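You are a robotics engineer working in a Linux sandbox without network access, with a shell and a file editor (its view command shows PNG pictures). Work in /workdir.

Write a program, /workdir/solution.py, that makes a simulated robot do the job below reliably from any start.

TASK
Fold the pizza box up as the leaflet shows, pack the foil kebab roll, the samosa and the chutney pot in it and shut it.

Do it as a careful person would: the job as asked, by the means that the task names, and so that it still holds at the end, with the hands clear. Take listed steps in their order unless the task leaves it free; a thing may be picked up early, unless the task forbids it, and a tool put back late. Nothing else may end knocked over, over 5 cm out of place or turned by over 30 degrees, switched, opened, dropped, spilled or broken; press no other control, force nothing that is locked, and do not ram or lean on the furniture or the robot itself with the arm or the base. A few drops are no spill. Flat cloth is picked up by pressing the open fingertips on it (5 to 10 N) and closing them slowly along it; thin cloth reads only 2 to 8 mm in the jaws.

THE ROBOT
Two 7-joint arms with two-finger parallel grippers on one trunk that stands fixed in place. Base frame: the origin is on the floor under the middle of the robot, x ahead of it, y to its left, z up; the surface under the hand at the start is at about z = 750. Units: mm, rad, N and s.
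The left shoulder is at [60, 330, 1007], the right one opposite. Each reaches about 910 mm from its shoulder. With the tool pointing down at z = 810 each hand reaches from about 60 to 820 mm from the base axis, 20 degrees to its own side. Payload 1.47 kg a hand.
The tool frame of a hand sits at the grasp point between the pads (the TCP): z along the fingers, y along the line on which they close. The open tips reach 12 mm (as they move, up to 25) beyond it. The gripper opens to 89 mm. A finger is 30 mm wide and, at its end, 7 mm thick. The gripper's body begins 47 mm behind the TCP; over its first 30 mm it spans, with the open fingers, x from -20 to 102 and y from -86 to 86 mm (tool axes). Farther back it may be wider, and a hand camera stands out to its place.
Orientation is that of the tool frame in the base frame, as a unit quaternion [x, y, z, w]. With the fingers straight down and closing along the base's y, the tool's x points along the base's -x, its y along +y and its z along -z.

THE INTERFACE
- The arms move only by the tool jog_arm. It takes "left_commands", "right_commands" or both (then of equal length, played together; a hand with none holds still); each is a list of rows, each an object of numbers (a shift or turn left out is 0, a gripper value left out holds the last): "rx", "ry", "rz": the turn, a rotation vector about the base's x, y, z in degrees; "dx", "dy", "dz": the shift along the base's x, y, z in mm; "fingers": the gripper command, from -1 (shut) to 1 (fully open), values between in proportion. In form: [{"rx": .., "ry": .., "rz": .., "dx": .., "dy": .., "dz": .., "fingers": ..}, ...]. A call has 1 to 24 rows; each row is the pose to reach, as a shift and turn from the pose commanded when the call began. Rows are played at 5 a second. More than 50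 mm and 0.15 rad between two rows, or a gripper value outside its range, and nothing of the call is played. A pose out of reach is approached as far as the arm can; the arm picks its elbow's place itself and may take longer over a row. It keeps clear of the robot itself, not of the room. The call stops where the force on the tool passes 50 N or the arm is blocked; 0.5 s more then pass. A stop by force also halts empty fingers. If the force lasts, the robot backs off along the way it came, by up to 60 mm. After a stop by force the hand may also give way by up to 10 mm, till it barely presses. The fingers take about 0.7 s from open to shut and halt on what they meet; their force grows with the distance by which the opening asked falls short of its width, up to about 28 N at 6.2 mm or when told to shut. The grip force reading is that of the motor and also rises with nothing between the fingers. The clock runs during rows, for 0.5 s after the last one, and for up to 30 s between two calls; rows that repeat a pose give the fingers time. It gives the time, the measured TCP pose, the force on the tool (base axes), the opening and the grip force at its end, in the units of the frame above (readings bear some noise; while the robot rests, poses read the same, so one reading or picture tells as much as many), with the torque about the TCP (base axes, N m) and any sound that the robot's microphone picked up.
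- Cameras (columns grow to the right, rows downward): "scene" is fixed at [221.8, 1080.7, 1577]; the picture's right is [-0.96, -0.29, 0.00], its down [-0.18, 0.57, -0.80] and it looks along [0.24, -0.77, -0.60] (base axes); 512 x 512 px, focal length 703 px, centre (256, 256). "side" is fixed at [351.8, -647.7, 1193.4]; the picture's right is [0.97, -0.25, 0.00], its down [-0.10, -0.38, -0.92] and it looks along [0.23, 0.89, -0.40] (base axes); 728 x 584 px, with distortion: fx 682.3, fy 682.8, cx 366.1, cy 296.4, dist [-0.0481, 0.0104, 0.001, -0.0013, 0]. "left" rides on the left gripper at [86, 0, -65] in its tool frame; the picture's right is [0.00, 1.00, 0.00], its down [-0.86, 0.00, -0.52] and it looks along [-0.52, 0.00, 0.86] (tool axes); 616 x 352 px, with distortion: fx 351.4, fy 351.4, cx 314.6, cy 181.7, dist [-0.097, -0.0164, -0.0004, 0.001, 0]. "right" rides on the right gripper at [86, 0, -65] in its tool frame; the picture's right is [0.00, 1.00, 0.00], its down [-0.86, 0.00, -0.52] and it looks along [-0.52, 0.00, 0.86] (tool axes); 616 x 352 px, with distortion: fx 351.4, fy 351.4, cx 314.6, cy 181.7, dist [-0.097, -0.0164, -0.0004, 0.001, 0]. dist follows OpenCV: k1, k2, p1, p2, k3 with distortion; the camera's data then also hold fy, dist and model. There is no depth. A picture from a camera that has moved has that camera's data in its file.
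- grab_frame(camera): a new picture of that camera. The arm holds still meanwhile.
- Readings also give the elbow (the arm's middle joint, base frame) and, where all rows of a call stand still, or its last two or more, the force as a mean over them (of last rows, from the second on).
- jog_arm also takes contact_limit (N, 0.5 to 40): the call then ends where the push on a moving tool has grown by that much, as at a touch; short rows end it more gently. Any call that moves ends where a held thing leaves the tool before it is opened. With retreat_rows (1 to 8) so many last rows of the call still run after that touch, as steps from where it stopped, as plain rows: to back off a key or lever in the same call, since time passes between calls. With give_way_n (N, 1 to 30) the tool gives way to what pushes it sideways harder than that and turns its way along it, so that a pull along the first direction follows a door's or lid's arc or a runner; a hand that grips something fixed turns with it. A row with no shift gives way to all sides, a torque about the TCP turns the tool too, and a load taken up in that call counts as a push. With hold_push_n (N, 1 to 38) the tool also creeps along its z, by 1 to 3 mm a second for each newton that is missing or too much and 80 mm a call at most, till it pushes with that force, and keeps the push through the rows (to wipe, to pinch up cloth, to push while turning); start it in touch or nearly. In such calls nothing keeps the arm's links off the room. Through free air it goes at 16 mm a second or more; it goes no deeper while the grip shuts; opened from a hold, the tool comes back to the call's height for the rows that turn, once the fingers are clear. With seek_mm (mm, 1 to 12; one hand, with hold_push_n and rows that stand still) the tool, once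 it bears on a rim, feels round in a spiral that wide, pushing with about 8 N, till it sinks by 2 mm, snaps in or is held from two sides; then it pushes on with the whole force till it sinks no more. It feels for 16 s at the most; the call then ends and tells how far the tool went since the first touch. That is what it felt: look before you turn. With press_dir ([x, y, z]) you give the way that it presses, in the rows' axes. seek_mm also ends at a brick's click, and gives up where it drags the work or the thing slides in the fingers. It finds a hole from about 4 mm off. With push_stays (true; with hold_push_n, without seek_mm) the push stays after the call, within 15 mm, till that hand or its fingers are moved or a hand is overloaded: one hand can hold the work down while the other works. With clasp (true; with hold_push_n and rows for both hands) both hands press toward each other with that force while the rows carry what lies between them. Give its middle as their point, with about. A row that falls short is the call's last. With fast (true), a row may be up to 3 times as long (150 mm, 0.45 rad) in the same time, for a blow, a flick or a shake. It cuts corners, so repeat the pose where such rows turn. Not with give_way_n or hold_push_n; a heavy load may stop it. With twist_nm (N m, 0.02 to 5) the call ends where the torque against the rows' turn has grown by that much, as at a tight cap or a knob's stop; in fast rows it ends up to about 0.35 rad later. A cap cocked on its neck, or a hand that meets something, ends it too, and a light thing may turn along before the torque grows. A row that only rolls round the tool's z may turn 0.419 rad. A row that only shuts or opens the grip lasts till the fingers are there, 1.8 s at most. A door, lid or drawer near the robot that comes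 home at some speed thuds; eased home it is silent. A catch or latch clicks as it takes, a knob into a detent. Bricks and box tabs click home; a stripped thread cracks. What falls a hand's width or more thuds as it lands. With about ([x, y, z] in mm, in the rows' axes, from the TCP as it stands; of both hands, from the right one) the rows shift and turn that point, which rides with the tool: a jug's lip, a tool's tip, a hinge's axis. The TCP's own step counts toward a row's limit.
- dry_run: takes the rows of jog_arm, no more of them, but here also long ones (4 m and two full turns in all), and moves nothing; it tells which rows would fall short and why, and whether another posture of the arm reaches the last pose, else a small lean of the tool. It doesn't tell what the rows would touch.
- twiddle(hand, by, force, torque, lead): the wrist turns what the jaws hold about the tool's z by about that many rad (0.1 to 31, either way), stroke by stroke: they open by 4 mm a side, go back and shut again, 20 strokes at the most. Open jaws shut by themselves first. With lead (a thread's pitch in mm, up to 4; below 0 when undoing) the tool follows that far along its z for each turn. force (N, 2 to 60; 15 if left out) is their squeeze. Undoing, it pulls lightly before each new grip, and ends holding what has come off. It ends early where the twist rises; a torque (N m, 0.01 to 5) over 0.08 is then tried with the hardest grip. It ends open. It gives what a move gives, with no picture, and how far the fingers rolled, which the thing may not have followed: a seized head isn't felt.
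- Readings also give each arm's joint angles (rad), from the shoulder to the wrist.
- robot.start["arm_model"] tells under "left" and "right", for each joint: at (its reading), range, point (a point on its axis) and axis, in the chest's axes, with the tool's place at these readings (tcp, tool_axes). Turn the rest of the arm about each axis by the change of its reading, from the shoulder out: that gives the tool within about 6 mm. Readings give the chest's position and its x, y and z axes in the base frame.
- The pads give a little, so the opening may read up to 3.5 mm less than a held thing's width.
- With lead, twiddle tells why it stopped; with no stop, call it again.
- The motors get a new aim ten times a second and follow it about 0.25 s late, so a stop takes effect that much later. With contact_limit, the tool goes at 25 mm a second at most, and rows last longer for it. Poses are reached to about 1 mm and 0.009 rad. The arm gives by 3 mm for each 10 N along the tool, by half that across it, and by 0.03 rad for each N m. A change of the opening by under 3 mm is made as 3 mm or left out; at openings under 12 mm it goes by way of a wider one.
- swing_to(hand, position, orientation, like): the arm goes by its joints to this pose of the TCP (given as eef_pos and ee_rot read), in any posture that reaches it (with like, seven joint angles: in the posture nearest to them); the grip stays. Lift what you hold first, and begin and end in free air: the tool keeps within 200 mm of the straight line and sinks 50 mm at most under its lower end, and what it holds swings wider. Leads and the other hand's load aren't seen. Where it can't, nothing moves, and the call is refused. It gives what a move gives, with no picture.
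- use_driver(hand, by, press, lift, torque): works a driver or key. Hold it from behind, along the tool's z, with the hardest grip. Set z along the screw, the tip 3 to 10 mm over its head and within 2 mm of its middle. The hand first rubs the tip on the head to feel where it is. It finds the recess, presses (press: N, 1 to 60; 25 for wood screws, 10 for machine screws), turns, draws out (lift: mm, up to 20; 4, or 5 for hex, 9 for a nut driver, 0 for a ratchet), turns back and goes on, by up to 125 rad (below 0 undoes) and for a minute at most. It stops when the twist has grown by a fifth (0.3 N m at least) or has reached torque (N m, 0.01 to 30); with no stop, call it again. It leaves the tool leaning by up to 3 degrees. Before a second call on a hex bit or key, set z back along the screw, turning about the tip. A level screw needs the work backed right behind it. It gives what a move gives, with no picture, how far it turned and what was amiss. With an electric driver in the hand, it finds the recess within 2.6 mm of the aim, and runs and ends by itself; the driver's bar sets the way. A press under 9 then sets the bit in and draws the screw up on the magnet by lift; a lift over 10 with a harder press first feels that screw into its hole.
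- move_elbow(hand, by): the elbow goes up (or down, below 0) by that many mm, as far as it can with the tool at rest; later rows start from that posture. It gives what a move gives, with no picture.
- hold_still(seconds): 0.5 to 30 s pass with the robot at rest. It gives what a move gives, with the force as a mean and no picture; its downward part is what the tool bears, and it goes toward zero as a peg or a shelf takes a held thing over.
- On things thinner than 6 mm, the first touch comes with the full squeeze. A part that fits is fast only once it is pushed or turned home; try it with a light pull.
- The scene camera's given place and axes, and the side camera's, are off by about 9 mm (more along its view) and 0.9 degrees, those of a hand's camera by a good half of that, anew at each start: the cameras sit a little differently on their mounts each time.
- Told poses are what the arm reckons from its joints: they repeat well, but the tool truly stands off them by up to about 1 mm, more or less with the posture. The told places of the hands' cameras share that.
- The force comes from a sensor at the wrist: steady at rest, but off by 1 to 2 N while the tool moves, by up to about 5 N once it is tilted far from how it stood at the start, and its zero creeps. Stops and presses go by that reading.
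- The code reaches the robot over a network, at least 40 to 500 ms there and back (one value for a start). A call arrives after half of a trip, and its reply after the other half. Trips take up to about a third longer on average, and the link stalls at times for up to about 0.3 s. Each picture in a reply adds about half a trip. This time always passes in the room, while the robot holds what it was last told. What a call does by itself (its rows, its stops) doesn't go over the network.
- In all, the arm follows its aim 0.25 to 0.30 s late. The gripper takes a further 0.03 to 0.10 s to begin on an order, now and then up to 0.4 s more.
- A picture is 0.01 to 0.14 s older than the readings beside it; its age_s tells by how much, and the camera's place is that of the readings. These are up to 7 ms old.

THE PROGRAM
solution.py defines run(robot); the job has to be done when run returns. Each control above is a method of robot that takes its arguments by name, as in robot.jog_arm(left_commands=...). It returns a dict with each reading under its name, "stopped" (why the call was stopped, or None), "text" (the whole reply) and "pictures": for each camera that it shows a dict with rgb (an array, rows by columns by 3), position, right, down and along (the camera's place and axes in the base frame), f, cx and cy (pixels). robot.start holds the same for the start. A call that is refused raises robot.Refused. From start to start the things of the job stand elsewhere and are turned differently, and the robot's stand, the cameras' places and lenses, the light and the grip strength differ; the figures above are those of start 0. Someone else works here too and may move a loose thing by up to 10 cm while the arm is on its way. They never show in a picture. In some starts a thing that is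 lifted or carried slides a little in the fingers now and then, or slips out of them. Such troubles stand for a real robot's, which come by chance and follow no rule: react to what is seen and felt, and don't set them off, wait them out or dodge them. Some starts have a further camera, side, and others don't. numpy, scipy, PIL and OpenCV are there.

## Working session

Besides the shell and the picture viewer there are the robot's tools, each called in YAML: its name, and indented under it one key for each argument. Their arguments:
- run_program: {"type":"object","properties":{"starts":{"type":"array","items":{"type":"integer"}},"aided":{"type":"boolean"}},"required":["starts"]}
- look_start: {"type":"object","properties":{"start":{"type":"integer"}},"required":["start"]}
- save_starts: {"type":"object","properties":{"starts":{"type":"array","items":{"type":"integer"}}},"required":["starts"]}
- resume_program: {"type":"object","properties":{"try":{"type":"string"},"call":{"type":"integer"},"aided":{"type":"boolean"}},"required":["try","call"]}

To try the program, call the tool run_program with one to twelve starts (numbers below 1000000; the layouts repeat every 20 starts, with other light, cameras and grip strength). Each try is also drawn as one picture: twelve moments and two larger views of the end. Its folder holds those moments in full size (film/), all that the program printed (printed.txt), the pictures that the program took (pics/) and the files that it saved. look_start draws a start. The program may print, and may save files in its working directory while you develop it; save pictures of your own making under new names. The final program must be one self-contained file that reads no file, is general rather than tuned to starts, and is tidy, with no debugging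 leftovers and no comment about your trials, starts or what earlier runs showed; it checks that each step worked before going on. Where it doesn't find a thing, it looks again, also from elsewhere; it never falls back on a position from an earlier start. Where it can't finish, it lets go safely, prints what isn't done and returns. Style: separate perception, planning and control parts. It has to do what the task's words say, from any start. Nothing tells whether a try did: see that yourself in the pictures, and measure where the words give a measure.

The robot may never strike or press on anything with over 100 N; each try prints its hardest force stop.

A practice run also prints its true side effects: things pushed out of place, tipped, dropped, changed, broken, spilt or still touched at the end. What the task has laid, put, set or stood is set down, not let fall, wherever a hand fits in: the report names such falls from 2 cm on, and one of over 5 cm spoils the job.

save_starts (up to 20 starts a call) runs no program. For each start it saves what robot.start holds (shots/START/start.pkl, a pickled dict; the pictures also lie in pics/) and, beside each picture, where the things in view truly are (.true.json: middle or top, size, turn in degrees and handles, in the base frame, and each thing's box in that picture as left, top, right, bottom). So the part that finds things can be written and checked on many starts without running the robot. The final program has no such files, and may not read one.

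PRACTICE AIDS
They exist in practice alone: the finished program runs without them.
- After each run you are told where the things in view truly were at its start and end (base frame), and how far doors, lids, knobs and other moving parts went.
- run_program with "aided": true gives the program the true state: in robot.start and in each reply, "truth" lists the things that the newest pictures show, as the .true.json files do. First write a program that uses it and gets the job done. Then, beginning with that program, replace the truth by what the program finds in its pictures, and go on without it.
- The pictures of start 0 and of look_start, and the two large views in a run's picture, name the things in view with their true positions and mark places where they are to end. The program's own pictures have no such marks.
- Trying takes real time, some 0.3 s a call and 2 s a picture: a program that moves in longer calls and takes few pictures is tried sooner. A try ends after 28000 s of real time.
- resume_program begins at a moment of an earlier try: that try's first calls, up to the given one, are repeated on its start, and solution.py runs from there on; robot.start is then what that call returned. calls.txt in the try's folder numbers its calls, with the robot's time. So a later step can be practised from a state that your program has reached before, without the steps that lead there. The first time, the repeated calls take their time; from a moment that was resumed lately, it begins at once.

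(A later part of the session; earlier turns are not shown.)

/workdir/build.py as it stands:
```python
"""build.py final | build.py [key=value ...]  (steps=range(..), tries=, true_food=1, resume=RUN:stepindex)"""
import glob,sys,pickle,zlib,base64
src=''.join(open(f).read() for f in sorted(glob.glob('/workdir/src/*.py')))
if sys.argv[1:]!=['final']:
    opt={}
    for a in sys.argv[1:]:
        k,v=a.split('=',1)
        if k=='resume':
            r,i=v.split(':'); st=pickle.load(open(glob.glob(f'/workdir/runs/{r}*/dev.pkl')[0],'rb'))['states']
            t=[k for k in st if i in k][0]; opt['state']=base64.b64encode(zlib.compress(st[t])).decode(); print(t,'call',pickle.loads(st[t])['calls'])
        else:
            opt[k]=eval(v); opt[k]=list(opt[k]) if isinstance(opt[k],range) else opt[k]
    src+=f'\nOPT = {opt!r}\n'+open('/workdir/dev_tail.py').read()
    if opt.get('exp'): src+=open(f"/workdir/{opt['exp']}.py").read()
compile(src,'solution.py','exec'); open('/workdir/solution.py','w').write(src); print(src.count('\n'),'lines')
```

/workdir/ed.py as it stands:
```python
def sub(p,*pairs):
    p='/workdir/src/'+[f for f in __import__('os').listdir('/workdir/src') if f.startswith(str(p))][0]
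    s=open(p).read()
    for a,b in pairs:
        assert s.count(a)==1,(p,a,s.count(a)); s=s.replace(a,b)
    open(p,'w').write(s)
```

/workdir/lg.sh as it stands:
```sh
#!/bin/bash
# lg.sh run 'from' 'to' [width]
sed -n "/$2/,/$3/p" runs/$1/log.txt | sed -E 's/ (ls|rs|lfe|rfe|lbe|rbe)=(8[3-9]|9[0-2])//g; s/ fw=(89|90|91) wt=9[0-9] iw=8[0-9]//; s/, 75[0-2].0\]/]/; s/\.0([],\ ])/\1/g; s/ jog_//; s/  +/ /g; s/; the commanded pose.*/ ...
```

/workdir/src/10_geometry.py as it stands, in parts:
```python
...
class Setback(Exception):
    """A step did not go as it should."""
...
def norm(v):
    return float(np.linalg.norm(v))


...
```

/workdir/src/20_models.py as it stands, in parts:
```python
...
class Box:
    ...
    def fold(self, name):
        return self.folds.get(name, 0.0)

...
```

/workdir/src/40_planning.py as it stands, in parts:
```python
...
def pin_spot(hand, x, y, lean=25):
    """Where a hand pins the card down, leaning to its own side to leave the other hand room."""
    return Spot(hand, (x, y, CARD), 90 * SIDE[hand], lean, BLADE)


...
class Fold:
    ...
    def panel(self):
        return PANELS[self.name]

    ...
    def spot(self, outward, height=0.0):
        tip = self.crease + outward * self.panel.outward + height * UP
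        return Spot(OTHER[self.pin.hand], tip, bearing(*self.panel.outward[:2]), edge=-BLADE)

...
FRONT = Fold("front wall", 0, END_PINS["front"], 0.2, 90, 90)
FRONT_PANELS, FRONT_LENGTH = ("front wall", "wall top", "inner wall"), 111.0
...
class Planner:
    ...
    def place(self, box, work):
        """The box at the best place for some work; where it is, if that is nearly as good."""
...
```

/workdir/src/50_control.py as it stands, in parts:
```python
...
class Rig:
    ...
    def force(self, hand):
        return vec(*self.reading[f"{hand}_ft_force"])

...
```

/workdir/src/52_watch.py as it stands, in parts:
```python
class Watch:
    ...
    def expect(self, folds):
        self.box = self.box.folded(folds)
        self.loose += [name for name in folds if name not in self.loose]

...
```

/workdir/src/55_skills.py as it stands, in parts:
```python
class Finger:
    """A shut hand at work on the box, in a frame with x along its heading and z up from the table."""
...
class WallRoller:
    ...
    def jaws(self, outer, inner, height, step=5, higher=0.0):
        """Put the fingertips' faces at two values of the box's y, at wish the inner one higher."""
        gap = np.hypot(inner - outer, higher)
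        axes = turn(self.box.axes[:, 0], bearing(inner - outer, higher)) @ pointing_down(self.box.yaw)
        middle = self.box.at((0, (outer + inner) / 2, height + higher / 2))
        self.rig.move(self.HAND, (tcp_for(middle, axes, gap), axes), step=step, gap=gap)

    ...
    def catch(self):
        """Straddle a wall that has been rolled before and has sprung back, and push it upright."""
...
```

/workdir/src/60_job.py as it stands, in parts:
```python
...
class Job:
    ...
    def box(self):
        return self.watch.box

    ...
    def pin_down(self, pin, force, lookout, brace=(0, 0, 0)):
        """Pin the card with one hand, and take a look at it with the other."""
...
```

resume_program:
  try: "064_start34"
  call: 227
  aided: true

```text
start 34: the program ran to its end; ended at 663 s after 158 calls; force stops 1, the hardest at 51 N; side effects: none; picture: runs/069_start34/film.png
truly, at the start (base frame, mm): pizza box middle [439.0, -134.0, 751.0], turned 19.0 degrees; foil kebab roll middle [678.0, -57.0, 764.0], turned -90.0 degrees; pizza box inside top [438.0, -133.0, 753.0], turned 19.0 degrees; samosa middle [635.0, 132.0, 764.0], turned 44.0 degrees; chutney pot middle [671.0, -293.0, 764.0], turned 99.0 degrees; pizza box lid middle [360.0, 94.0, 751.0], turned to 0.0 degrees (shut 90.0, open 0.0); pizza box right lid wing middle [461.0, 132.0, 751.0], turned to 0.0 degrees (shut 90.0, open 0.0); toothpick holder middle [379.0, -361.0, 764.0], turned -46.0 degrees; pizza box left front ear middle [367.0, -288.0, 751.0], turned to -0.0 degrees (shut 90.0, open 0.0); pizza box back wall middle [399.0, -18.0, 751.0], turned to -0.0 degrees (shut 90.0, open 0.0); holder cap middle [354.0, -384.0, 764.0], turned -49.0 degrees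; pizza box lid flap middle [323.0, 201.0, 751.0], turned to 0.0 degrees (shut 90.0, open 0.0); pizza box left lid wing middle [257.0, 62.0, 751.0], turned to 0.0 degrees (shut 90.0, open 0.0); pizza box front wall middle [479.0, -251.0, 751.0], turned to -0.0 degrees (shut 90.0, open 0.0); pizza box left side middle [327.0, -173.0, 751.0], turned to 0.0 degrees (shut 90.0, open 0.0); pizza box right back ear middle [511.0, 20.0, 751.0], turned to 0.0 degrees (shut 90.0, open 0.0)
truly, at the end (base frame, mm): pizza box middle [412.0, 63.0, 751.0], turned -5.0 degrees; foil kebab roll middle [678.0, -57.0, 764.0], turned -90.0 degrees; pizza box inside top [412.0, 65.0, 753.0], turned -5.0 degrees; samosa middle [635.0, 132.0, 764.0], turned 44.0 degrees; chutney pot middle [671.0, -293.0, 764.0], turned 99.0 degrees; pizza box left lid wing middle [324.0, 316.0, 752.0], turned to 0.1 degrees (shut 90.0, open 0.0); toothpick holder middle [379.0, -361.0, 764.0], turned -46.0 degrees; pizza box inner wall middle [399.0, -97.0, 802.0], turned to 15.0 degrees (shut 90.0, open 0.0); holder cap middle [354.0, -384.0, 764.0], turned -49.0 degrees; pizza box lid middle [432.0, 304.0, 752.0], turned to -0.1 degrees (shut 90.0, open 0.0); pizza box left back ear middle [358.0, 163.0, 778.0], turned to 86.4 degrees (shut 90.0, open 0.0); pizza box lid flap middle [441.0, 417.0, 751.0], turned to 0.0 degrees (shut 90.0, open 0.0); pizza box wall top middle [400.0, -84.0, 776.0], turned to 23.9 degrees (shut 90.0, open 0.0); pizza box back wall middle [422.0, 186.0, 752.0], turned to 0.1 degrees (shut 90.0, open 0.0); pizza box right back ear middle [482.0, 152.0, 779.0], turned to 86.7 degrees (shut 90.0, open 0.0); pizza box front wall middle [402.0, -57.0, 763.0], turned to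 24.6 degrees (shut 90.0, open 0.0)
truly, parts that move: pizza box lid turns from 90 (shut) to 0 (open) degrees: 0 at the start, -0.3 to 0 on the way, -0.1 at the end; pizza box right lid wing turns from 90 (shut) to 0 (open) degrees: 0 at the start, 0 to 0.1 on the way, 0 at the end; pizza box left front ear turns from 90 (shut) to 0 (open) degrees: -0 at the start, -75.8 to 153.2 on the way, 88 at the end; pizza box back wall turns from 90 (shut) to 0 (open) degrees: -0 at the start, -0.1 to 0.3 on the way, 0.1 at the end; pizza box lid flap turns from 90 (shut) to 0 (open) degrees: 0 at the start, 0 to 0 on the way, 0 at the end; pizza box left lid wing turns from 90 (shut) to 0 (open) degrees: 0 at the start, 0 to 0.1 on the way, 0.1 at the end; pizza box front wall turns from 90 (shut) to 0 (open) degrees: -0 at the start, -0.1 to 90.5 on the way, 24.6 at the end; pizza box left side turns from 90 (shut) to 0 (open) degrees: 0 at the start, -0.1 to 160.2 on the way, 90 at the end
Setback in the step 'stand the front wall up and roll it over': stopped in row 10 (left hand): the force on the tool passed its limit at 51 N (the readings are from after the stop); the commanded pose is now the measured one
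Not done: stand the front wall up and roll it over
```

```bash
cd /workdir && ./lg.sh 069_start34 '# 164 ' 'FAILED\|DONE' 400 | sed -E 's/ \(l F[^)]*\)//; s/ls=.*rbe=[0-9]+//' | awk 'NR<9 || NR>42' | cut -c1-130 | head -40; tail -1 runs/069_start34/log.txt
```

```text
 # 164 443.3 r [418.1 -50.8 795.4] F[-1. 2.2 2.2] g36.0/1 [[413, 37] 3 fw=88 wt=94 iw=54]
 # 165 444.5 r [417.4 -50.5 794.7] F[-0.1 1.6 1.4] g50.0/1 [[413, 37] 3 fw=88 wt=90 iw=50]
 # 166 446 r [416.5 -56.1 931.4] F[-0.2 0.2 -0.1] g49.7/0 [[413, 37] 3 fw=52 wt=55 iw=34]
 # 167 448.2 l [410.6 47. 807.4] F[-0.5 0.3 0. ] g0.0/19.4 [[413, 37] 3 fw=52 wt=55 iw=34]
 # 168 449.7 l [410.1 47.8 941. ] F[-0.4 0.2 0. ] g0.0/19.1 [[413, 37] 3 fw=52 wt=55 iw=34]
 # 169 452 swin l [ 330.1 329.6 1080.5] F[-0.4 0.1 0.3] g0.0/19.6 [[413, 37] 3 fw=52 wt=55 iw=34]
 # 170 454 swin r [ 329.4 -270.4 1079.1] F[-0.2 0.2 0.2] g49.7/0 [[413, 37] 3 fw=52 wt=55 iw=34]
 # 171 455.3 l [ 330.5 329.8 1080.2] F[-0.1 0.2 0.2] g0.0/20 r [ 329.6 -270.2 1079.2] F[-0.3 0.5 0. ] g0.0/19.2 [[413, 37] 3 fw=52
 # 206 520.4 swin r [ 424. -190.7 943.6] F[0. 0.4 0.3] g0.0/19.2 [[412, 37] 3 fw=52 wt=55 iw=34]
 # 207 522.5 swin l [411.3 51. 947. ] F[ 0.2 0.1 -0.4] g0.0/19.1 [[412, 37] 3 fw=52 wt=55 iw=34]
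FIT 10 q=1.00 err 0.1 -0.1 -0.7/89.9/87.3/87.1/90.0/88.1/86.8 fw=52/51.8 wt=53/55 iw=32/33.7
 # 209 524.5 l [411.1 49.5 874.1] F[-0.5 0. 0.1] g0.0/20.1 [[412, 37] 3 fw=52 wt=55 iw=34]
 # 210 528.8 l [410.8 50.1 784.1] F[-0.2 0.3 0.1] g0.0/19 [[412, 37] 3 fw=52 wt=55 iw=34]
 # 211 531.6 l [408.9 50. 779.8] F[-2. 7.7 35.5] g0.0/18.2 [[412, 37] 3 fw=52 wt=55 iw=34]
FIT 11 q=1.00 err -0 -0.5 -0.7/89.9/87.3/87.1/90.0/88.1/86.8 fw=52/51.7 wt=53/55 iw=32/33.7
 # 213 535.6 r [415.9 -68.9 885.3] F[-0.1 1. 0.4] g79.9/0.1 [[412, 37] 3 fw=52 wt=55 iw=34]
 # 214 538.7 r [416.9 -68.8 802.3] F[0.3 0.4 0.1] g79.9/0 [[412, 37] 3 fw=52 wt=55 iw=34]
 # 215 542 r [415.2 -31. 796.1] F[ 0.3 -13.4 -5.7] g78.5/0.1 [[412, 36] 3 fw=81 wt=55 iw=34]
 # 216 543.6 r [405.5 -36.3 798.8] F[ 6.6 5.4 -41.8] g72.4/0 [[410, 53] 2 fw=58 wt=55 iw=34]
 # 217 545.4 r [415.8 -47.1 827. ] F[0.3 0.8 1.9] g46.8/0.1 [[411, 68] 2 fw=54 wt=44 iw=26]
 # 218 547.1 r [415.4 -43.1 816.3] F[-0.8 -5.9 -1.7] g44.8/0.1 [[411, 68] 2 fw=52 wt=45 iw=26]
 # 219 548.7 r [415.4 -40.4 806.7] F[-0.1 0.2 0.7] g41.9/0.1 [[411, 68] 2 fw=54 wt=45 iw=26]
 # 220 549.8 r [415.1 -43.5 798.4] F[0. 0.2 0.5] g36.0/0.3 [[411, 68] 2 fw=53 wt=45 iw=26]
 # 221 551 r [416.1 -48.6 795.1] F[-1.6 -2.9 4.6] g29.2/2.3 [[411, 68] 2 fw=51 wt=46 iw=28]
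 # 222 552.7 r [416.2 -54.1 793.6] F[-3.9 -7.4 13.2] g25.9/19.3 [[411, 68] 2 fw=46 wt=45 iw=29]
 # 223 553.7 r [416.2 -54.9 793.4] F[-5.7 -4.9 15.1] g25.9/17.4 [[411, 68] 2 fw=46 wt=46 iw=29]
 # 224 554.6 r [416.3 -55.8 793.7] F[-5.5 -6. 15.1] g23.9/18.7 [[411, 68] 2 fw=45 wt=46 iw=27]
 # 225 556.2 r [416.4 -56.5 796.8] F[ 0.2 -2.8 10.3] g18.7/22.5 [[411, 68] 2 fw=47 wt=44 iw=22]
 # 226 557.1 r [416.5 -56. 798. ] F[-0.8 -0.7 7.1] g17.6/19.2 [[411, 68] 2 fw=49 wt=42 iw=21]
 # 227 558.1 r [416.4 -55.9 799.4] F[-0.2 2.1 4.4] g16.4/16.3 [[411, 68] 2 fw=50 wt=41 iw=20]
 # 228 559.6 r [416.4 -57.4 800.6] F[-3.8 0. 8.3] g13.7/23.2 [[411, 68] 2 fw=50 wt=37 iw=17]
 # 229 560.6 r [416.4 -56.3 802.2] F[0.1 1.2 8.9] g12.4/23.7 [[411, 68] 2 fw=53 wt=35 iw=15]
 # 230 561.6 r [416.5 -58.4 802.2] F[3.4 4. 4.5] g11.2/23.7 [[411, 68] 2 fw=52 wt=32 iw=14]
 # 231 562.5 r [416.6 -57.8 803.2] F[-1.5 0.1 10.4] g10.4/23.8 [[411, 68] 2 fw=53 wt=31 iw=13]
 # 232 563.7 r [416.5 -59.6 802.8] F[0.1 1.1 8.1] g9.5/22.7 [[411, 68] 2 fw=52 wt=28 iw=12]
 # 233 564.6 r [416.4 -59.4 803.7] F[-1.6 2. 6.6] g9.2/20.9 [[411, 68] 2 fw=53 wt=27 iw=11]
 # 234 565.6 r [416.2 -56.6 805.1] F[-0.4 3. 7. ] g9.2/21.8 [[411, 68] 2 fw=56 wt=28 iw=11]
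 # 235 566.5 r [416.2 -56.3 805.2] F[-0.2 3.5 4.7] g9.2/21.9 [[411, 68] 2 fw=56 wt=28 iw=11]
 # 236 567.5 r [416.3 -53.4 806.7] F[-1. 4.6 7.1] g9.2/21.6 [[411, 68] 2 fw=59 wt=29 iw=10]
 # 237 568.5 r [416.2 -53.1 806.9] F[2.5 4.5 2.3] g9.2/22.2 [[411, 68] 2 fw=60 wt=29 iw=10]
  # 321 662.6 swin r [ 330.9 -270.1 1079.9] F[0.1 0.2 0.4] g0.0/19.8 [[412.0, 63.0, 751.0] -5.0 ls=90 rs=88 lfe=88 rfe=85 lbe=86 rbe=87 fw=25 wt=24 iw=15]
```

```bash
cd /workdir && cat > /tmp/e.py <<'EOF'
import sys; sys.path.insert(0,'/workdir')
from ed import sub
sub('55',
('''        self.jaws(-98, -20, 36)
        self.jaws(-98, -22, 42, higher=24)
''','''        self.jaws(-99, -25, 36)
        if norm(self.rig.force(self.HAND) - self.zero) > 9:
            raise Setback("the front wall would not come upright")
        self.jaws(-99, -27, 42, higher=24)
'''),('self.jaws(-98, -54, 46, higher=17)','self.jaws(-99, -54, 46, higher=17)'))
sub('60',
('''        self.pin_down(FRONT.pin, 35, FRONT.spot(FRONT_LENGTH + 6), FRONT.brace * FRONT.panel.outward)
        self.watch.expect({name: self.box.fold(name) for name in FRONT_PANELS})
''','''        self.watch.expect({name: self.box.fold(name) for name in FRONT_PANELS})
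'''),
('''        if curl > 125:
''','''        if curl > 125:
            self.pin_down(FAR_PIN, 25, FRONT.spot(FRONT_LENGTH + 6))
'''),
('''        finger = Finger(rig, self.box, FRONT.spot(0))
''','''        self.pin_down(FRONT.pin, 35, FRONT.spot(FRONT_LENGTH + 6), FRONT.brace * FRONT.panel.outward)
        finger = Finger(rig, self.box, FRONT.spot(0))
'''))
sub('40',('FRONT_PANELS, FRONT_LENGTH','FAR_PIN = pin_spot("left", 0, 60, 22)      # leaves room for wide open jaws at the front\nFRONT_PANELS, FRONT_LENGTH'))
EOF
python3 /tmp/e.py; python3 build.py "resume=064_start34:stand" "steps=[5]" tries=1 "exp='e1'"
```

```text
stand the front wall up and roll it over call 163
2057 lines
```

resume_program:
  try: "064_start34"
  call: 227
  aided: true

```text
start 34: the program ran to its end; ended at 610 s after 108 calls; force stops 0; side effects: none; picture: runs/070_start34/film.png
truly, at the start (base frame, mm): pizza box middle [439.0, -134.0, 751.0], turned 19.0 degrees; foil kebab roll middle [678.0, -57.0, 764.0], turned -90.0 degrees; pizza box inside top [438.0, -133.0, 753.0], turned 19.0 degrees; samosa middle [635.0, 132.0, 764.0], turned 44.0 degrees; chutney pot middle [671.0, -293.0, 764.0], turned 99.0 degrees; pizza box lid middle [360.0, 94.0, 751.0], turned to 0.0 degrees (shut 90.0, open 0.0); pizza box right lid wing middle [461.0, 132.0, 751.0], turned to 0.0 degrees (shut 90.0, open 0.0); toothpick holder middle [379.0, -361.0, 764.0], turned -46.0 degrees; pizza box left front ear middle [367.0, -288.0, 751.0], turned to -0.0 degrees (shut 90.0, open 0.0); pizza box back wall middle [399.0, -18.0, 751.0], turned to -0.0 degrees (shut 90.0, open 0.0); holder cap middle [354.0, -384.0, 764.0], turned -49.0 degrees; pizza box lid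 flap middle [323.0, 201.0, 751.0], turned to 0.0 degrees (shut 90.0, open 0.0); pizza box left lid wing middle [257.0, 62.0, 751.0], turned to 0.0 degrees (shut 90.0, open 0.0); pizza box front wall middle [479.0, -251.0, 751.0], turned to -0.0 degrees (shut 90.0, open 0.0); pizza box left side middle [327.0, -173.0, 751.0], turned to 0.0 degrees (shut 90.0, open 0.0); pizza box right back ear middle [511.0, 20.0, 751.0], turned to 0.0 degrees (shut 90.0, open 0.0)
truly, at the end (base frame, mm): pizza box middle [411.0, 37.0, 751.0], turned 2.0 degrees; foil kebab roll middle [678.0, -57.0, 764.0], turned -90.0 degrees; pizza box inside top [411.0, 39.0, 753.0], turned 2.0 degrees; samosa middle [635.0, 132.0, 764.0], turned 44.0 degrees; chutney pot middle [671.0, -293.0, 764.0], turned 99.0 degrees; toothpick holder middle [379.0, -361.0, 764.0], turned -46.0 degrees; pizza box left lid wing middle [294.0, 278.0, 752.0], turned to 0.1 degrees (shut 90.0, open 0.0); holder cap middle [354.0, -384.0, 764.0], turned -49.0 degrees; pizza box lid middle [402.0, 278.0, 752.0], turned to -0.2 degrees (shut 90.0, open 0.0); pizza box lid flap middle [398.0, 392.0, 752.0], turned to 0.0 degrees (shut 90.0, open 0.0); pizza box wall top middle [415.0, -56.0, 804.0], turned to 93.8 degrees (shut 90.0, open 0.0); pizza box left back ear middle [346.0, 130.0, 778.0], turned to 86.7 degrees (shut 90.0, open 0.0); pizza box right lid wing middle [510.0, 286.0, 752.0], turned to 0.0 degrees (shut 90.0, open 0.0); pizza box front wall middle [415.0, -60.0, 778.0], turned to 89.5 degrees (shut 90.0, open 0.0); pizza box back wall middle [407.0, 160.0, 752.0], turned to 0.2 degrees (shut 90.0, open 0.0); pizza box inner wall middle [415.0, -52.0, 778.0], turned to 85.4 degrees (shut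 90.0, open 0.0)
truly, parts that move: pizza box lid turns from 90 (shut) to 0 (open) degrees: 0 at the start, -0.3 to 0 on the way, -0.2 at the end; pizza box right lid wing turns from 90 (shut) to 0 (open) degrees: 0 at the start, 0 to 0 on the way, 0 at the end; pizza box left front ear turns from 90 (shut) to 0 (open) degrees: -0 at the start, -0 to 88.2 on the way, 88.1 at the end; pizza box back wall turns from 90 (shut) to 0 (open) degrees: -0 at the start, -0 to 0.2 on the way, 0.2 at the end; pizza box lid flap turns from 90 (shut) to 0 (open) degrees: 0 at the start, 0 to 0 on the way, 0 at the end; pizza box left lid wing turns from 90 (shut) to 0 (open) degrees: 0 at the start, 0 to 0.1 on the way, 0.1 at the end; pizza box front wall turns from 90 (shut) to 0 (open) degrees: -0 at the start, -0 to 90.5 on the way, 89.5 at the end; pizza box left side turns from 90 (shut) to 0 (open) degrees: 0 at the start, 0 to 90.1 on the way, 90 at the end
The box is packed and shut.
```

```bash
cd /workdir && ./lg.sh 070_start34 '# 213 ' 'FAILED\|DONE' 400 | sed -E 's/ \(l F[^)]*\)//; s/ls=.*rbe=[0-9]+//' | cut -c1-130 | head -16; tail -1 runs/070_start34/log.txt
```

```text
 # 213 535 r [414.1 -69.8 884.9] F[-0.2 0.2 0.3] g79.9/0.1 [[411, 37] 2 fw=52 wt=55 iw=34]
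 # 214 537.4 r [414.2 -70.4 801.1] F[-0.1 0.3 0.4] g79.9/0 [[411, 37] 2 fw=52 wt=55 iw=34]
 # 215 539.9 r [413.1 -26.8 802.8] F[-1.1 -1.7 0.9] g74.3/1.1 [[411, 37] 2 fw=87 wt=55 iw=34]
 # 216 541.5 r [413.9 -33.1 819.8] F[ 0.9 -1. 2. ] g74.9/1.4 [[411, 37] 2 fw=88 wt=55 iw=34]
 # 217 543 r [413.7 -49.8 826.2] F[ 0. -0.6 1.1] g48.8/1.3 [[411, 37] 2 fw=85 wt=55 iw=34]
 # 218 544.4 r [413.4 -41.3 817.8] F[-0.9 -1. 1.5] g45.2/0.8 [[411, 37] 2 fw=87 wt=72 iw=40]
 # 219 545.7 r [413.3 -42. 806. ] F[ 0. -0.4 2. ] g42.5/0.6 [[411, 37] 2 fw=88 wt=81 iw=46]
 # 220 547.4 r [413.8 -44.1 799. ] F[0.9 0.2 2.4] g37.3/1 [[411, 37] 2 fw=88 wt=89 iw=49]
 # 221 548.8 r [414. -47.9 793.2] F[-0.4 1.8 3.1] g27.5/0.8 [[411, 37] 2 fw=90 wt=96 iw=56] stopped in row 2 (right hand): the hel
 # 222 549.7 r [413.9 -47.8 793.3] F[0.1 0.7 2.9] g27.5/1.2 [[411, 37] 2 fw=89 wt=96 iw=56]
 # 223 550.9 r [414. -50.6 792.6] F[-2.1 0.9 9.2] g22.3/10.1 [[411, 37] 2 fw=89 wt=96 iw=64]
 # 224 552.4 r [414.1 -51.4 792.5] F[-3.8 3.8 11.9] g21.6/20.6 [[411, 37] 2 fw=89 wt=94 iw=67]
 # 225 553.4 r [414.1 -51.5 792.4] F[-3.9 3.7 11.7] g21.6/21.1 [[411, 37] 2 fw=89 wt=94 iw=68]
 # 226 554.4 r [414.1 -51.5 792.4] F[0.4 6. 4.2] g21.6/20.3 [[411, 37] 2 fw=89 wt=93 iw=68]
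 # 227 555.3 r [414.1 -51.5 792.5] F[0.6 2.3 5.5] g21.6/21.2 [[411, 37] 2 fw=89 wt=93 iw=69]
 # 228 556.3 r [414.1 -51.6 792.5] F[0.9 2.2 5.5] g21.2/20.1 [[411, 37] 2 fw=89 wt=92 iw=70]
  # 271 610.1 swin r [ 329.4 -270.4 1080.4] F[-0.2  0.6  0.9] g0.0/19.7 [[411.0, 37.0, 751.0] 2.0 ls=90 rs=90 lfe=88 rfe=90 lbe=87 rbe=87 fw=90 wt=94 iw=85]
```

```bash
cd /workdir
python3 build.py tries=3
```

```text
2052 lines
```

run_program:
  starts: [40,41,42,45,49,51,53,55,56,57,58,59]
  aided: true

```text
start 40: the program ran to its end; ended at 1008 s after 594 calls; force stops 0; side effects: none; picture: runs/071_start40/film.png
truly, at the start (base frame, mm): pizza box middle [503.0, 51.0, 751.0], turned 15.0 degrees; foil kebab roll middle [725.0, 146.0, 764.0], turned -95.0 degrees; pizza box inside top [503.0, 52.0, 753.0], turned 15.0 degrees; samosa middle [682.0, 258.0, 764.0], turned 103.0 degrees; chutney pot middle [718.0, -86.0, 764.0], turned -30.0 degrees; pizza box lid middle [441.0, 284.0, 751.0], turned to 0.0 degrees (shut 90.0, open 0.0); pizza box right lid wing middle [544.0, 315.0, 751.0], turned to 0.0 degrees (shut 90.0, open 0.0); pizza box lid flap middle [411.0, 393.0, 751.0], turned to 0.0 degrees (shut 90.0, open 0.0); pizza box left lid wing middle [336.0, 259.0, 751.0], turned to 0.0 degrees (shut 90.0, open 0.0); pizza box back wall middle [471.0, 170.0, 751.0], turned to -0.0 degrees (shut 90.0, open 0.0); toothpick holder middle [429.0, -161.0, 764.0], turned -46.0 degrees; holder cap middle [405.0, -184.0, 764.0], turned -49.0 degrees; pizza box right back ear middle [585.0, 200.0, 751.0], turned to 0.0 degrees (shut 90.0, open 0.0); pizza box left back ear middle [357.0, 138.0, 751.0], turned to 0.0 degrees (shut 90.0, open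 0.0); pizza box left front ear middle [421.0, -98.0, 751.0], turned to -0.0 degrees (shut 90.0, open 0.0); pizza box inner wall middle [551.0, -126.0, 751.0], turned to -0.0 degrees (shut 90.0, open 0.0)
truly, at the end (base frame, mm): pizza box middle [475.0, 18.0, 751.0], turned 4.0 degrees; foil kebab roll middle [513.0, 42.0, 767.0], turned -86.0 degrees; pizza box inside top [475.0, 19.0, 753.0], turned 4.0 degrees; samosa middle [448.0, 59.0, 768.0], turned 95.0 degrees; chutney pot middle [442.0, -9.0, 767.0], turned -114.0 degrees; holder cap middle [405.0, -184.0, 764.0], turned -49.0 degrees; jug lid middle [632.0, -402.0, 970.0], turned 28.0 degrees; curry plate middle [446.0, -317.0, 764.0], turned -50.0 degrees; toothpick holder middle [429.0, -161.0, 764.0], turned -46.0 degrees; pizza box left front ear middle [419.0, -79.0, 778.0], turned to 89.6 degrees (shut 90.0, open 0.0); pizza box wall top middle [481.0, -76.0, 804.0], turned to 93.6 degrees (shut 90.0, open 0.0); pizza box left back ear middle [407.0, 107.0, 778.0], turned to 90.0 degrees (shut 90.0, open 0.0); pizza box front wall middle [481.0, -79.0, 778.0], turned to 89.5 degrees (shut 90.0, open 0.0); water jug middle [610.0, -414.0, 859.0], turned 28.0 degrees; pizza box inner wall middle [481.0, -72.0, 778.0], turned to 85.6 degrees (shut 90.0, open 0.0); pizza box lid flap middle [480.0, -65.0, 777.0], turned to 98.9 degrees (shut 90.0, open 0.0)
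truly, parts that move: pizza box lid turns from 90 (shut) to 0 (open) degrees: 0 at the start, -1.5 to 91.4 on the way, 91.4 at the end; pizza box right lid wing turns from 90 (shut) to 0 (open) degrees: 0 at the start, 0 to 95 on the way, 88 at the end; pizza box lid flap turns from 90 (shut) to 0 (open) degrees: 0 at the start, 0 to 170.9 on the way, 98.9 at the end; pizza box left lid wing turns from 90 (shut) to 0 (open) degrees: 0 at the start, 0 to 92.8 on the way, 88 at the end; pizza box back wall turns from 90 (shut) to 0 (open) degrees: -0 at the start, -0.1 to 90.5 on the way, 90.5 at the end; pizza box right back ear turns from 90 (shut) to 0 (open) degrees: 0 at the start, -75.4 to 153.4 on the way, 90 at the end; pizza box left back ear turns from 90 (shut) to 0 (open) degrees: 0 at the start, -76.2 to 151.6 on the way, 90 at the end; pizza box left front ear turns from 90 (shut) to 0 (open) degrees: -0 at the start, -76.3 to 151.8 on the way, 89.6 at the end
Setback in the step 'pack the samosa': the samosa is not in the fingers
The box is packed and shut.

start 41: the program ran to its end; ended at 926 s after 560 calls; force stops 0; side effects: none; picture: runs/071_start41/film.png
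truly, at the start (base frame, mm): pizza box middle [376.0, 47.0, 751.0], turned 10.0 degrees; foil kebab roll middle [610.0, -5.0, 764.0], turned -96.0 degrees; pizza box inside top [376.0, 48.0, 753.0], turned 10.0 degrees; samosa middle [550.0, 303.0, 764.0], turned 11.0 degrees; chutney pot middle [626.0, -111.0, 764.0], turned -73.0 degrees; pizza box right lid wing middle [438.0, 307.0, 751.0], turned to 0.0 degrees (shut 90.0, open 0.0); tumbler middle [580.0, 445.0, 796.0], turned -90.0 degrees; pizza box right back ear middle [470.0, 189.0, 751.0], turned to 0.0 degrees (shut 90.0, open 0.0); pizza box lid middle [332.0, 284.0, 751.0], turned to 0.0 degrees (shut 90.0, open 0.0); pizza box lid flap middle [312.0, 396.0, 751.0], turned to 0.0 degrees (shut 90.0, open 0.0); pizza box wall top middle [403.0, -104.0, 751.0], turned to -0.0 degrees (shut 90.0, open 0.0); pizza box back wall middle [354.0, 168.0, 751.0], turned to 0.0 degrees (shut 90.0, open 0.0); pizza box inner wall middle [409.0, -133.0, 751.0], turned to -0.0 degrees (shut 90.0, open 0.0); pizza box front wall middle [398.0, -74.0, 751.0], turned to -0.0 degrees (shut 90.0, open 0.0); toothpick holder middle [329.0, -211.0, 764.0], turned -46.0 degrees; pizza box left front ear middle [282.0, -95.0, 751.0], turned to -0.0 degrees (shut 90.0, open 0.0)
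truly, at the end (base frame, mm): pizza box middle [377.0, -29.0, 751.0], turned 12.0 degrees; foil kebab roll middle [410.0, 3.0, 767.0], turned -78.0 degrees; pizza box inside top [377.0, -28.0, 753.0], turned 12.0 degrees; samosa middle [334.0, 14.0, 767.0], turned -18.0 degrees; chutney pot middle [349.0, -56.0, 767.0], turned 179.0 degrees; pizza box lid flap middle [316.0, 259.0, 876.0], turned to 98.0 degrees (shut 90.0, open 0.0); jug lid middle [532.0, -452.0, 970.0], turned 28.0 degrees; pizza box right lid wing middle [430.0, 208.0, 833.0], turned to 50.2 degrees (shut 90.0, open 0.0); pizza box lid middle [331.0, 192.0, 817.0], turned to -0.9 degrees (shut 90.0, open 0.0); pizza box left lid wing middle [232.0, 167.0, 832.0], turned to 47.3 degrees (shut 90.0, open 0.0); holder cap middle [304.0, -234.0, 764.0], turned -49.0 degrees; pizza box wall top middle [396.0, -121.0, 804.0], turned to 93.6 degrees (shut 90.0, open 0.0); toothpick holder middle [329.0, -211.0, 764.0], turned -46.0 degrees; pizza box left front ear middle [335.0, -133.0, 778.0], turned to 89.6 degrees (shut 90.0, open 0.0); curry plate middle [346.0, -367.0, 764.0], turned -50.0 degrees; pizza box front wall middle [397.0, -124.0, 778.0], turned to 89.5 degrees (shut 90.0, open 0.0)
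truly, parts that move: pizza box right lid wing turns from 90 (shut) to 0 (open) degrees: 0 at the start, 0 to 95.3 on the way, 50.2 at the end; pizza box right back ear turns from 90 (shut) to 0 (open) degrees: 0 at the start, -75.7 to 155.9 on the way, 87.4 at the end; pizza box lid turns from 90 (shut) to 0 (open) degrees: 0 at the start, -0.9 to 3.8 on the way, -0.9 at the end; pizza box lid flap turns from 90 (shut) to 0 (open) degrees: 0 at the start, 0 to 169.2 on the way, 98 at the end; pizza box wall top turns from 90 (shut) to 0 (open) degrees: -0 at the start, -0 to 97.6 on the way, 93.6 at the end; pizza box back wall turns from 90 (shut) to 0 (open) degrees: 0 at the start, -0.4 to 76.5 on the way, 27.4 at the end; pizza box inner wall turns from 90 (shut) to 0 (open) degrees: -0 at the start, -0 to 109.5 on the way, 85.6 at the end; pizza box front wall turns from 90 (shut) to 0 (open) degrees: -0 at the start, -0.1 to 90.6 on the way, 89.5 at the end
Setback in the step 'shut the lid': stopped in row 14 (left hand): the arm was blocked (arm near the other arm); the commanded pose is now the measured one
Setback in the step 'shut the lid': stopped in row 14 (left hand): the arm was blocked (arm near the other arm); the commanded pose is now the measured one
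Setback in the step 'shut the lid': stopped in row 14 (left hand): the arm was blocked (arm near the other arm); the commanded pose is now the measured one
Not done: shut the lid

start 42: the program ran to its end; ended at 1256 s after 626 calls; force stops 0; side effects: none; picture: runs/071_start42/film.png
truly, at the start (base frame, mm): pizza box middle [496.0, -21.0, 751.0], turned 1.0 degrees; foil kebab roll middle [710.0, -33.0, 764.0], turned -93.0 degrees; pizza box inside top [496.0, -19.0, 753.0], turned 1.0 degrees; samosa middle [684.0, 210.0, 764.0], turned 135.0 degrees; chutney pot middle [730.0, -138.0, 764.0], turned -68.0 degrees; pizza box left lid wing middle [383.0, 221.0, 751.0], turned to 0.0 degrees (shut 90.0, open 0.0); toothpick holder middle [429.0, -261.0, 764.0], turned -46.0 degrees; pizza box lid middle [491.0, 220.0, 751.0], turned to 0.0 degrees (shut 90.0, open 0.0); pizza box left back ear middle [375.0, 99.0, 751.0], turned to 0.0 degrees (shut 90.0, open 0.0); pizza box back wall middle [493.0, 102.0, 751.0], turned to 0.0 degrees (shut 90.0, open 0.0); holder cap middle [404.0, -284.0, 764.0], turned -49.0 degrees; pizza box left front ear middle [381.0, -146.0, 751.0], turned to -0.0 degrees (shut 90.0, open 0.0); pizza box wall top middle [500.0, -174.0, 751.0], turned to -0.0 degrees (shut 90.0, open 0.0); pizza box inner wall middle [501.0, -204.0, 751.0], turned to -0.0 degrees (shut 90.0, open 0.0); pizza box front wall middle [499.0, -144.0, 751.0], turned to -0.0 degrees (shut 90.0, open 0.0); pizza box lid flap middle [488.0, 333.0, 751.0], turned to 0.0 degrees (shut 90.0, open 0.0)
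truly, at the end (base frame, mm): pizza box middle [485.0, 33.0, 751.0], turned 20.0 degrees; foil kebab roll middle [514.0, 64.0, 767.0], turned -70.0 degrees; pizza box inside top [484.0, 35.0, 753.0], turned 20.0 degrees; samosa middle [441.0, 60.0, 767.0], turned -130.0 degrees; chutney pot middle [462.0, 0.0, 767.0], turned -168.0 degrees; holder cap middle [405.0, -285.0, 764.0], turned 134.0 degrees; toothpick holder middle [429.0, -261.0, 764.0], turned 134.0 degrees; curry plate middle [446.0, -417.0, 764.0], turned -50.0 degrees; pizza box left front ear middle [459.0, -76.0, 778.0], turned to 89.6 degrees (shut 90.0, open 0.0); pizza box back wall middle [452.0, 123.0, 778.0], turned to 90.5 degrees (shut 90.0, open 0.0); pizza box left back ear middle [394.0, 99.0, 778.0], turned to 90.0 degrees (shut 90.0, open 0.0); jug lid middle [632.0, -502.0, 970.0], turned 28.0 degrees; pizza box wall top middle [517.0, -55.0, 804.0], turned to 93.6 degrees (shut 90.0, open 0.0); pizza box right back ear middle [511.0, 142.0, 778.0], turned to 90.0 degrees (shut 90.0, open 0.0); pizza box left side middle [399.0, 1.0, 778.0], turned to 89.8 degrees (shut 90.0, open 0.0); pizza box left lid wing middle [402.0, 4.0, 781.0], turned to 88.0 degrees (shut 90.0, open 0.0)
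truly, parts that move: pizza box left lid wing turns from 90 (shut) to 0 (open) degrees: 0 at the start, -0.1 to 95.8 on the way, 88 at the end; pizza box lid turns from 90 (shut) to 0 (open) degrees: 0 at the start, -1.3 to 91.2 on the way, 91.2 at the end; pizza box left back ear turns from 90 (shut) to 0 (open) degrees: 0 at the start, -74.2 to 149.4 on the way, 90 at the end; pizza box back wall turns from 90 (shut) to 0 (open) degrees: 0 at the start, -0.1 to 90.5 on the way, 90.5 at the end; pizza box left front ear turns from 90 (shut) to 0 (open) degrees: -0 at the start, -74.3 to 154.3 on the way, 89.6 at the end; pizza box wall top turns from 90 (shut) to 0 (open) degrees: -0 at the start, -0 to 97.7 on the way, 93.6 at the end; pizza box inner wall turns from 90 (shut) to 0 (open) degrees: -0 at the start, -0 to 109 on the way, 85.7 at the end; pizza box front wall turns from 90 (shut) to 0 (open) degrees: -0 at the start, -0.1 to 90.6 on the way, 89.5 at the end
Setback in the step 'pack the foil kebab roll': the foil kebab roll is not in the fingers
Setback in the step 'pack the samosa': the samosa is not in the fingers
The box is packed and shut.

start 45: the program ran to its end; ended at 1029 s after 561 calls; force stops 0; side effects: none; picture: runs/071_start45/film.png
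truly, at the start (base frame, mm): pizza box middle [582.0, 154.0, 751.0], turned 32.0 degrees; foil kebab roll middle [801.0, 7.0, 764.0], turned -83.0 degrees; pizza box inside top [581.0, 155.0, 753.0], turned 32.0 degrees; samosa middle [788.0, 146.0, 764.0], turned 152.0 degrees; chutney pot middle [665.0, -122.0, 764.0], turned -65.0 degrees; toothpick holder middle [479.0, -211.0, 764.0], turned -46.0 degrees; holder cap middle [455.0, -234.0, 764.0], turned -49.0 degrees; pizza box left back ear middle [416.0, 194.0, 751.0], turned to 0.0 degrees (shut 90.0, open 0.0); pizza box left lid wing middle [359.0, 303.0, 751.0], turned to 0.0 degrees (shut 90.0, open 0.0); pizza box back wall middle [516.0, 258.0, 751.0], turned to 0.0 degrees (shut 90.0, open 0.0); pizza box left side middle [482.0, 91.0, 751.0], turned to 0.0 degrees (shut 90.0, open 0.0); pizza box left front ear middle [547.0, -13.0, 751.0], turned to -0.0 degrees (shut 90.0, open 0.0); pizza box lid middle [452.0, 358.0, 751.0], turned to 0.0 degrees (shut 90.0, open 0.0); peach saucer middle [645.0, -245.0, 761.0], turned -90.0 degrees; curry plate middle [496.0, -367.0, 764.0], turned -50.0 degrees; pizza box right back ear middle [616.0, 321.0, 751.0], turned to 0.0 degrees (shut 90.0, open 0.0)
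truly, at the end (base frame, mm): pizza box middle [514.0, 65.0, 751.0], turned 11.0 degrees; foil kebab roll middle [555.0, 95.0, 767.0], turned -78.0 degrees; pizza box inside top [514.0, 67.0, 753.0], turned 11.0 degrees; samosa middle [476.0, 99.0, 767.0], turned -137.0 degrees; chutney pot middle [479.0, 29.0, 767.0], turned -145.0 degrees; holder cap middle [455.0, -234.0, 764.0], turned -49.0 degrees; toothpick holder middle [479.0, -211.0, 764.0], turned -46.0 degrees; pizza box left back ear middle [435.0, 145.0, 778.0], turned to 90.0 degrees (shut 90.0, open 0.0); curry plate middle [496.0, -367.0, 764.0], turned -50.0 degrees; pizza box back wall middle [496.0, 160.0, 778.0], turned to 90.5 degrees (shut 90.0, open 0.0); pizza box left front ear middle [470.0, -38.0, 778.0], turned to 89.6 degrees (shut 90.0, open 0.0); jug lid middle [682.0, -452.0, 970.0], turned 28.0 degrees; pizza box right back ear middle [558.0, 168.0, 778.0], turned to 90.0 degrees (shut 90.0, open 0.0); pizza box wall top middle [531.0, -27.0, 804.0], turned to 93.6 degrees (shut 90.0, open 0.0); pizza box left lid wing middle [427.0, 50.0, 780.0], turned to 88.0 degrees (shut 90.0, open 0.0); pizza box lid middle [513.0, 69.0, 801.0], turned to 91.6 degrees (shut 90.0, open 0.0)
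truly, parts that move: pizza box left back ear turns from 90 (shut) to 0 (open) degrees: 0 at the start, -75.7 to 156.4 on the way, 90 at the end; pizza box left lid wing turns from 90 (shut) to 0 (open) degrees: 0 at the start, -2.6 to 94.1 on the way, 88 at the end; pizza box back wall turns from 90 (shut) to 0 (open) degrees: 0 at the start, -0.1 to 90.5 on the way, 90.5 at the end; pizza box left side turns from 90 (shut) to 0 (open) degrees: 0 at the start, 0 to 160.2 on the way, 89.9 at the end; pizza box left front ear turns from 90 (shut) to 0 (open) degrees: -0 at the start, -75.8 to 149.2 on the way, 89.6 at the end; pizza box lid turns from 90 (shut) to 0 (open) degrees: 0 at the start, -1.2 to 91.6 on the way, 91.6 at the end; pizza box right back ear turns from 90 (shut) to 0 (open) degrees: 0 at the start, -74.8 to 158.1 on the way, 90 at the end; pizza box wall top turns from 90 (shut) to 0 (open) degrees: -0 at the start, -0 to 97.9 on the way, 93.6 at the end
The box is packed and shut.

start 49: the program ran to its end; ended at 1031 s after 620 calls; force stops 0; side effects: none; picture: runs/071_start49/film.png
truly, at the start (base frame, mm): pizza box middle [553.0, 40.0, 751.0], turned 32.0 degrees; foil kebab roll middle [770.0, 19.0, 764.0], turned -73.0 degrees; pizza box inside top [552.0, 41.0, 753.0], turned 32.0 degrees; samosa middle [772.0, 133.0, 764.0], turned 25.0 degrees; chutney pot middle [761.0, -175.0, 764.0], turned -90.0 degrees; pizza box lid middle [426.0, 245.0, 751.0], turned to 0.0 degrees (shut 90.0, open 0.0); pizza box left lid wing middle [332.0, 192.0, 751.0], turned to 0.0 degrees (shut 90.0, open 0.0); pizza box back wall middle [488.0, 145.0, 751.0], turned to 0.0 degrees (shut 90.0, open 0.0); pizza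 box lid flap middle [367.0, 342.0, 751.0], turned to 0.0 degrees (shut 90.0, open 0.0); pizza box left back ear middle [388.0, 82.0, 751.0], turned to 0.0 degrees (shut 90.0, open 0.0); pizza box right lid wing middle [516.0, 305.0, 751.0], turned to 0.0 degrees (shut 90.0, open 0.0); pizza box right back ear middle [589.0, 206.0, 751.0], turned to 0.0 degrees (shut 90.0, open 0.0); pizza box left side middle [452.0, -22.0, 751.0], turned to 0.0 degrees (shut 90.0, open 0.0); pizza box left front ear middle [516.0, -126.0, 751.0], turned to -0.0 degrees (shut 90.0, open 0.0); toothpick holder middle [479.0, -311.0, 764.0], turned -46.0 degrees; holder cap middle [454.0, -334.0, 764.0], turned -49.0 degrees
truly, at the end (base frame, mm): pizza box middle [511.0, 59.0, 751.0], turned 9.0 degrees; foil kebab roll middle [550.0, 83.0, 767.0], turned -80.0 degrees; pizza box inside top [511.0, 60.0, 753.0], turned 9.0 degrees; samosa middle [473.0, 104.0, 767.0], turned -21.0 degrees; chutney pot middle [478.0, 29.0, 767.0], turned 157.0 degrees; holder cap middle [454.0, -334.0, 764.0], turned -49.0 degrees; toothpick holder middle [479.0, -311.0, 764.0], turned -46.0 degrees; pizza box left back ear middle [435.0, 141.0, 778.0], turned to 90.0 degrees (shut 90.0, open 0.0); pizza box back wall middle [496.0, 154.0, 778.0], turned to 90.5 degrees (shut 90.0, open 0.0); pizza box left front ear middle [464.0, -43.0, 778.0], turned to 89.6 degrees (shut 90.0, open 0.0); curry plate middle [496.0, -467.0, 764.0], turned -50.0 degrees; pizza box wall top middle [526.0, -34.0, 804.0], turned to 93.6 degrees (shut 90.0, open 0.0); pizza box right back ear middle [558.0, 161.0, 778.0], turned to 90.0 degrees (shut 90.0, open 0.0); pizza box left lid wing middle [424.0, 46.0,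 781.0], turned to 88.0 degrees (shut 90.0, open 0.0); pizza box left side middle [421.0, 44.0, 778.0], turned to 89.6 degrees (shut 90.0, open 0.0); pizza box lid middle [510.0, 63.0, 802.0], turned to 91.4 degrees (shut 90.0, open 0.0)
truly, parts that move: pizza box lid turns from 90 (shut) to 0 (open) degrees: 0 at the start, -1.4 to 91.4 on the way, 91.4 at the end; pizza box left lid wing turns from 90 (shut) to 0 (open) degrees: 0 at the start, -1.1 to 94.9 on the way, 88 at the end; pizza box back wall turns from 90 (shut) to 0 (open) degrees: 0 at the start, -0.1 to 90.5 on the way, 90.5 at the end; pizza box lid flap turns from 90 (shut) to 0 (open) degrees: 0 at the start, 0 to 170.9 on the way, 98.6 at the end; pizza box left back ear turns from 90 (shut) to 0 (open) degrees: 0 at the start, -74.7 to 151.1 on the way, 90 at the end; pizza box right lid wing turns from 90 (shut) to 0 (open) degrees: 0 at the start, 0 to 95.8 on the way, 88 at the end; pizza box right back ear turns from 90 (shut) to 0 (open) degrees: 0 at the start, -76 to 150.6 on the way, 90 at the end; pizza box left side turns from 90 (shut) to 0 (open) degrees: 0 at the start, 0 to 159.9 on the way, 89.6 at the end
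Setback in the step 'fold one side up': the left hand fell short of its aim
Setback in the step 'fold one side up': the left hand fell short of its aim
The box is packed and shut.

start 51: the program ran to its end; ended at 1440 s after 743 calls; force stops 0; side effects: kebab roll broken; picture: runs/071_start51/film.png
truly, at the start (base frame, mm): pizza box middle [419.0, 198.0, 751.0], turned 11.0 degrees; foil kebab roll middle [636.0, 44.0, 764.0], turned 90.0 degrees; pizza box inside top [419.0, 200.0, 753.0], turned 11.0 degrees; samosa middle [635.0, 178.0, 764.0], turned -11.0 degrees; chutney pot middle [596.0, -63.0, 764.0], turned -40.0 degrees; pizza box inner wall middle [456.0, 19.0, 751.0], turned to -0.0 degrees (shut 90.0, open 0.0); pizza box wall top middle [450.0, 48.0, 751.0], turned to -0.0 degrees (shut 90.0, open 0.0); pizza box front wall middle [444.0, 77.0, 751.0], turned to -0.0 degrees (shut 90.0, open 0.0); peach saucer middle [495.0, -195.0, 761.0], turned -90.0 degrees; pizza box back wall middle [395.0, 319.0, 751.0], turned to 0.0 degrees (shut 90.0, open 0.0); pizza box left front ear middle [328.0, 55.0, 751.0], turned to -0.0 degrees (shut 90.0, open 0.0); toothpick holder middle [329.0, -161.0, 764.0], turned -46.0 degrees; pizza box right front ear middle [559.0, 101.0, 751.0], turned to -0.0 degrees (shut 90.0, open 0.0); pizza box lid middle [372.0, 435.0, 751.0], turned to 0.0 degrees (shut 90.0, open 0.0); pizza box left back ear middle [279.0, 295.0, 751.0], turned to 0.0 degrees (shut 90.0, open 0.0); pizza box right back ear middle [511.0, 342.0, 751.0], turned to 0.0 degrees (shut 90.0, open 0.0)
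truly, at the end (base frame, mm): pizza box middle [394.0, 18.0, 751.0], turned 25.0 degrees; foil kebab roll middle [422.0, 53.0, 767.0], turned 115.0 degrees; pizza box inside top [393.0, 20.0, 753.0], turned 25.0 degrees; samosa middle [343.0, 51.0, 767.0], turned -5.0 degrees; chutney pot middle [372.0, -14.0, 767.0], turned -76.0 degrees; jug lid middle [532.0, -402.0, 970.0], turned 28.0 degrees; curry plate middle [346.0, -317.0, 764.0], turned -50.0 degrees; water jug middle [510.0, -414.0, 859.0], turned 28.0 degrees; holder cap middle [305.0, -184.0, 764.0], turned -49.0 degrees; toothpick holder middle [329.0, -161.0, 764.0], turned -46.0 degrees; pizza box left front ear middle [376.0, -93.0, 778.0], turned to 89.6 degrees (shut 90.0, open 0.0); pizza box wall top middle [433.0, -67.0, 804.0], turned to 93.6 degrees (shut 90.0, open 0.0); peach saucer middle [495.0, -195.0, 761.0], turned -90.0 degrees; pizza box right back ear middle [412.0, 129.0, 778.0], turned to 90.0 degrees (shut 90.0, open 0.0); pizza box front wall middle [434.0, -70.0, 778.0], turned to 89.5 degrees (shut 90.0, open 0.0); pizza box back wall middle [354.0, 106.0, 778.0], turned to 90.5 degrees (shut 90.0, open 0.0)
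truly, parts that move: pizza box inner wall turns from 90 (shut) to 0 (open) degrees: -0 at the start, -0 to 109.3 on the way, 85.6 at the end; pizza box wall top turns from 90 (shut) to 0 (open) degrees: -0 at the start, -0 to 98 on the way, 93.6 at the end; pizza box front wall turns from 90 (shut) to 0 (open) degrees: -0 at the start, -0.1 to 90.6 on the way, 89.5 at the end; pizza box back wall turns from 90 (shut) to 0 (open) degrees: 0 at the start, -0.1 to 90.5 on the way, 90.5 at the end; pizza box left front ear turns from 90 (shut) to 0 (open) degrees: -0 at the start, -76.3 to 153.9 on the way, 89.6 at the end; pizza box right front ear turns from 90 (shut) to 0 (open) degrees: -0 at the start, -76.3 to 151.7 on the way, 89.6 at the end; pizza box lid turns from 90 (shut) to 0 (open) degrees: 0 at the start, -1.2 to 91.8 on the way, 91.8 at the end; pizza box left back ear turns from 90 (shut) to 0 (open) degrees: 0 at the start, -76.3 to 159.6 on the way, 90.6 at the end
Setback in the step 'fold the other side up': the right hand fell short of its aim
Setback in the step 'fold the other side up': the card is not in the fingers
Setback in the step 'pack the foil kebab roll': the foil kebab roll is not in the fingers
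Setback in the step 'pack the foil kebab roll': the foil kebab roll is not in the fingers
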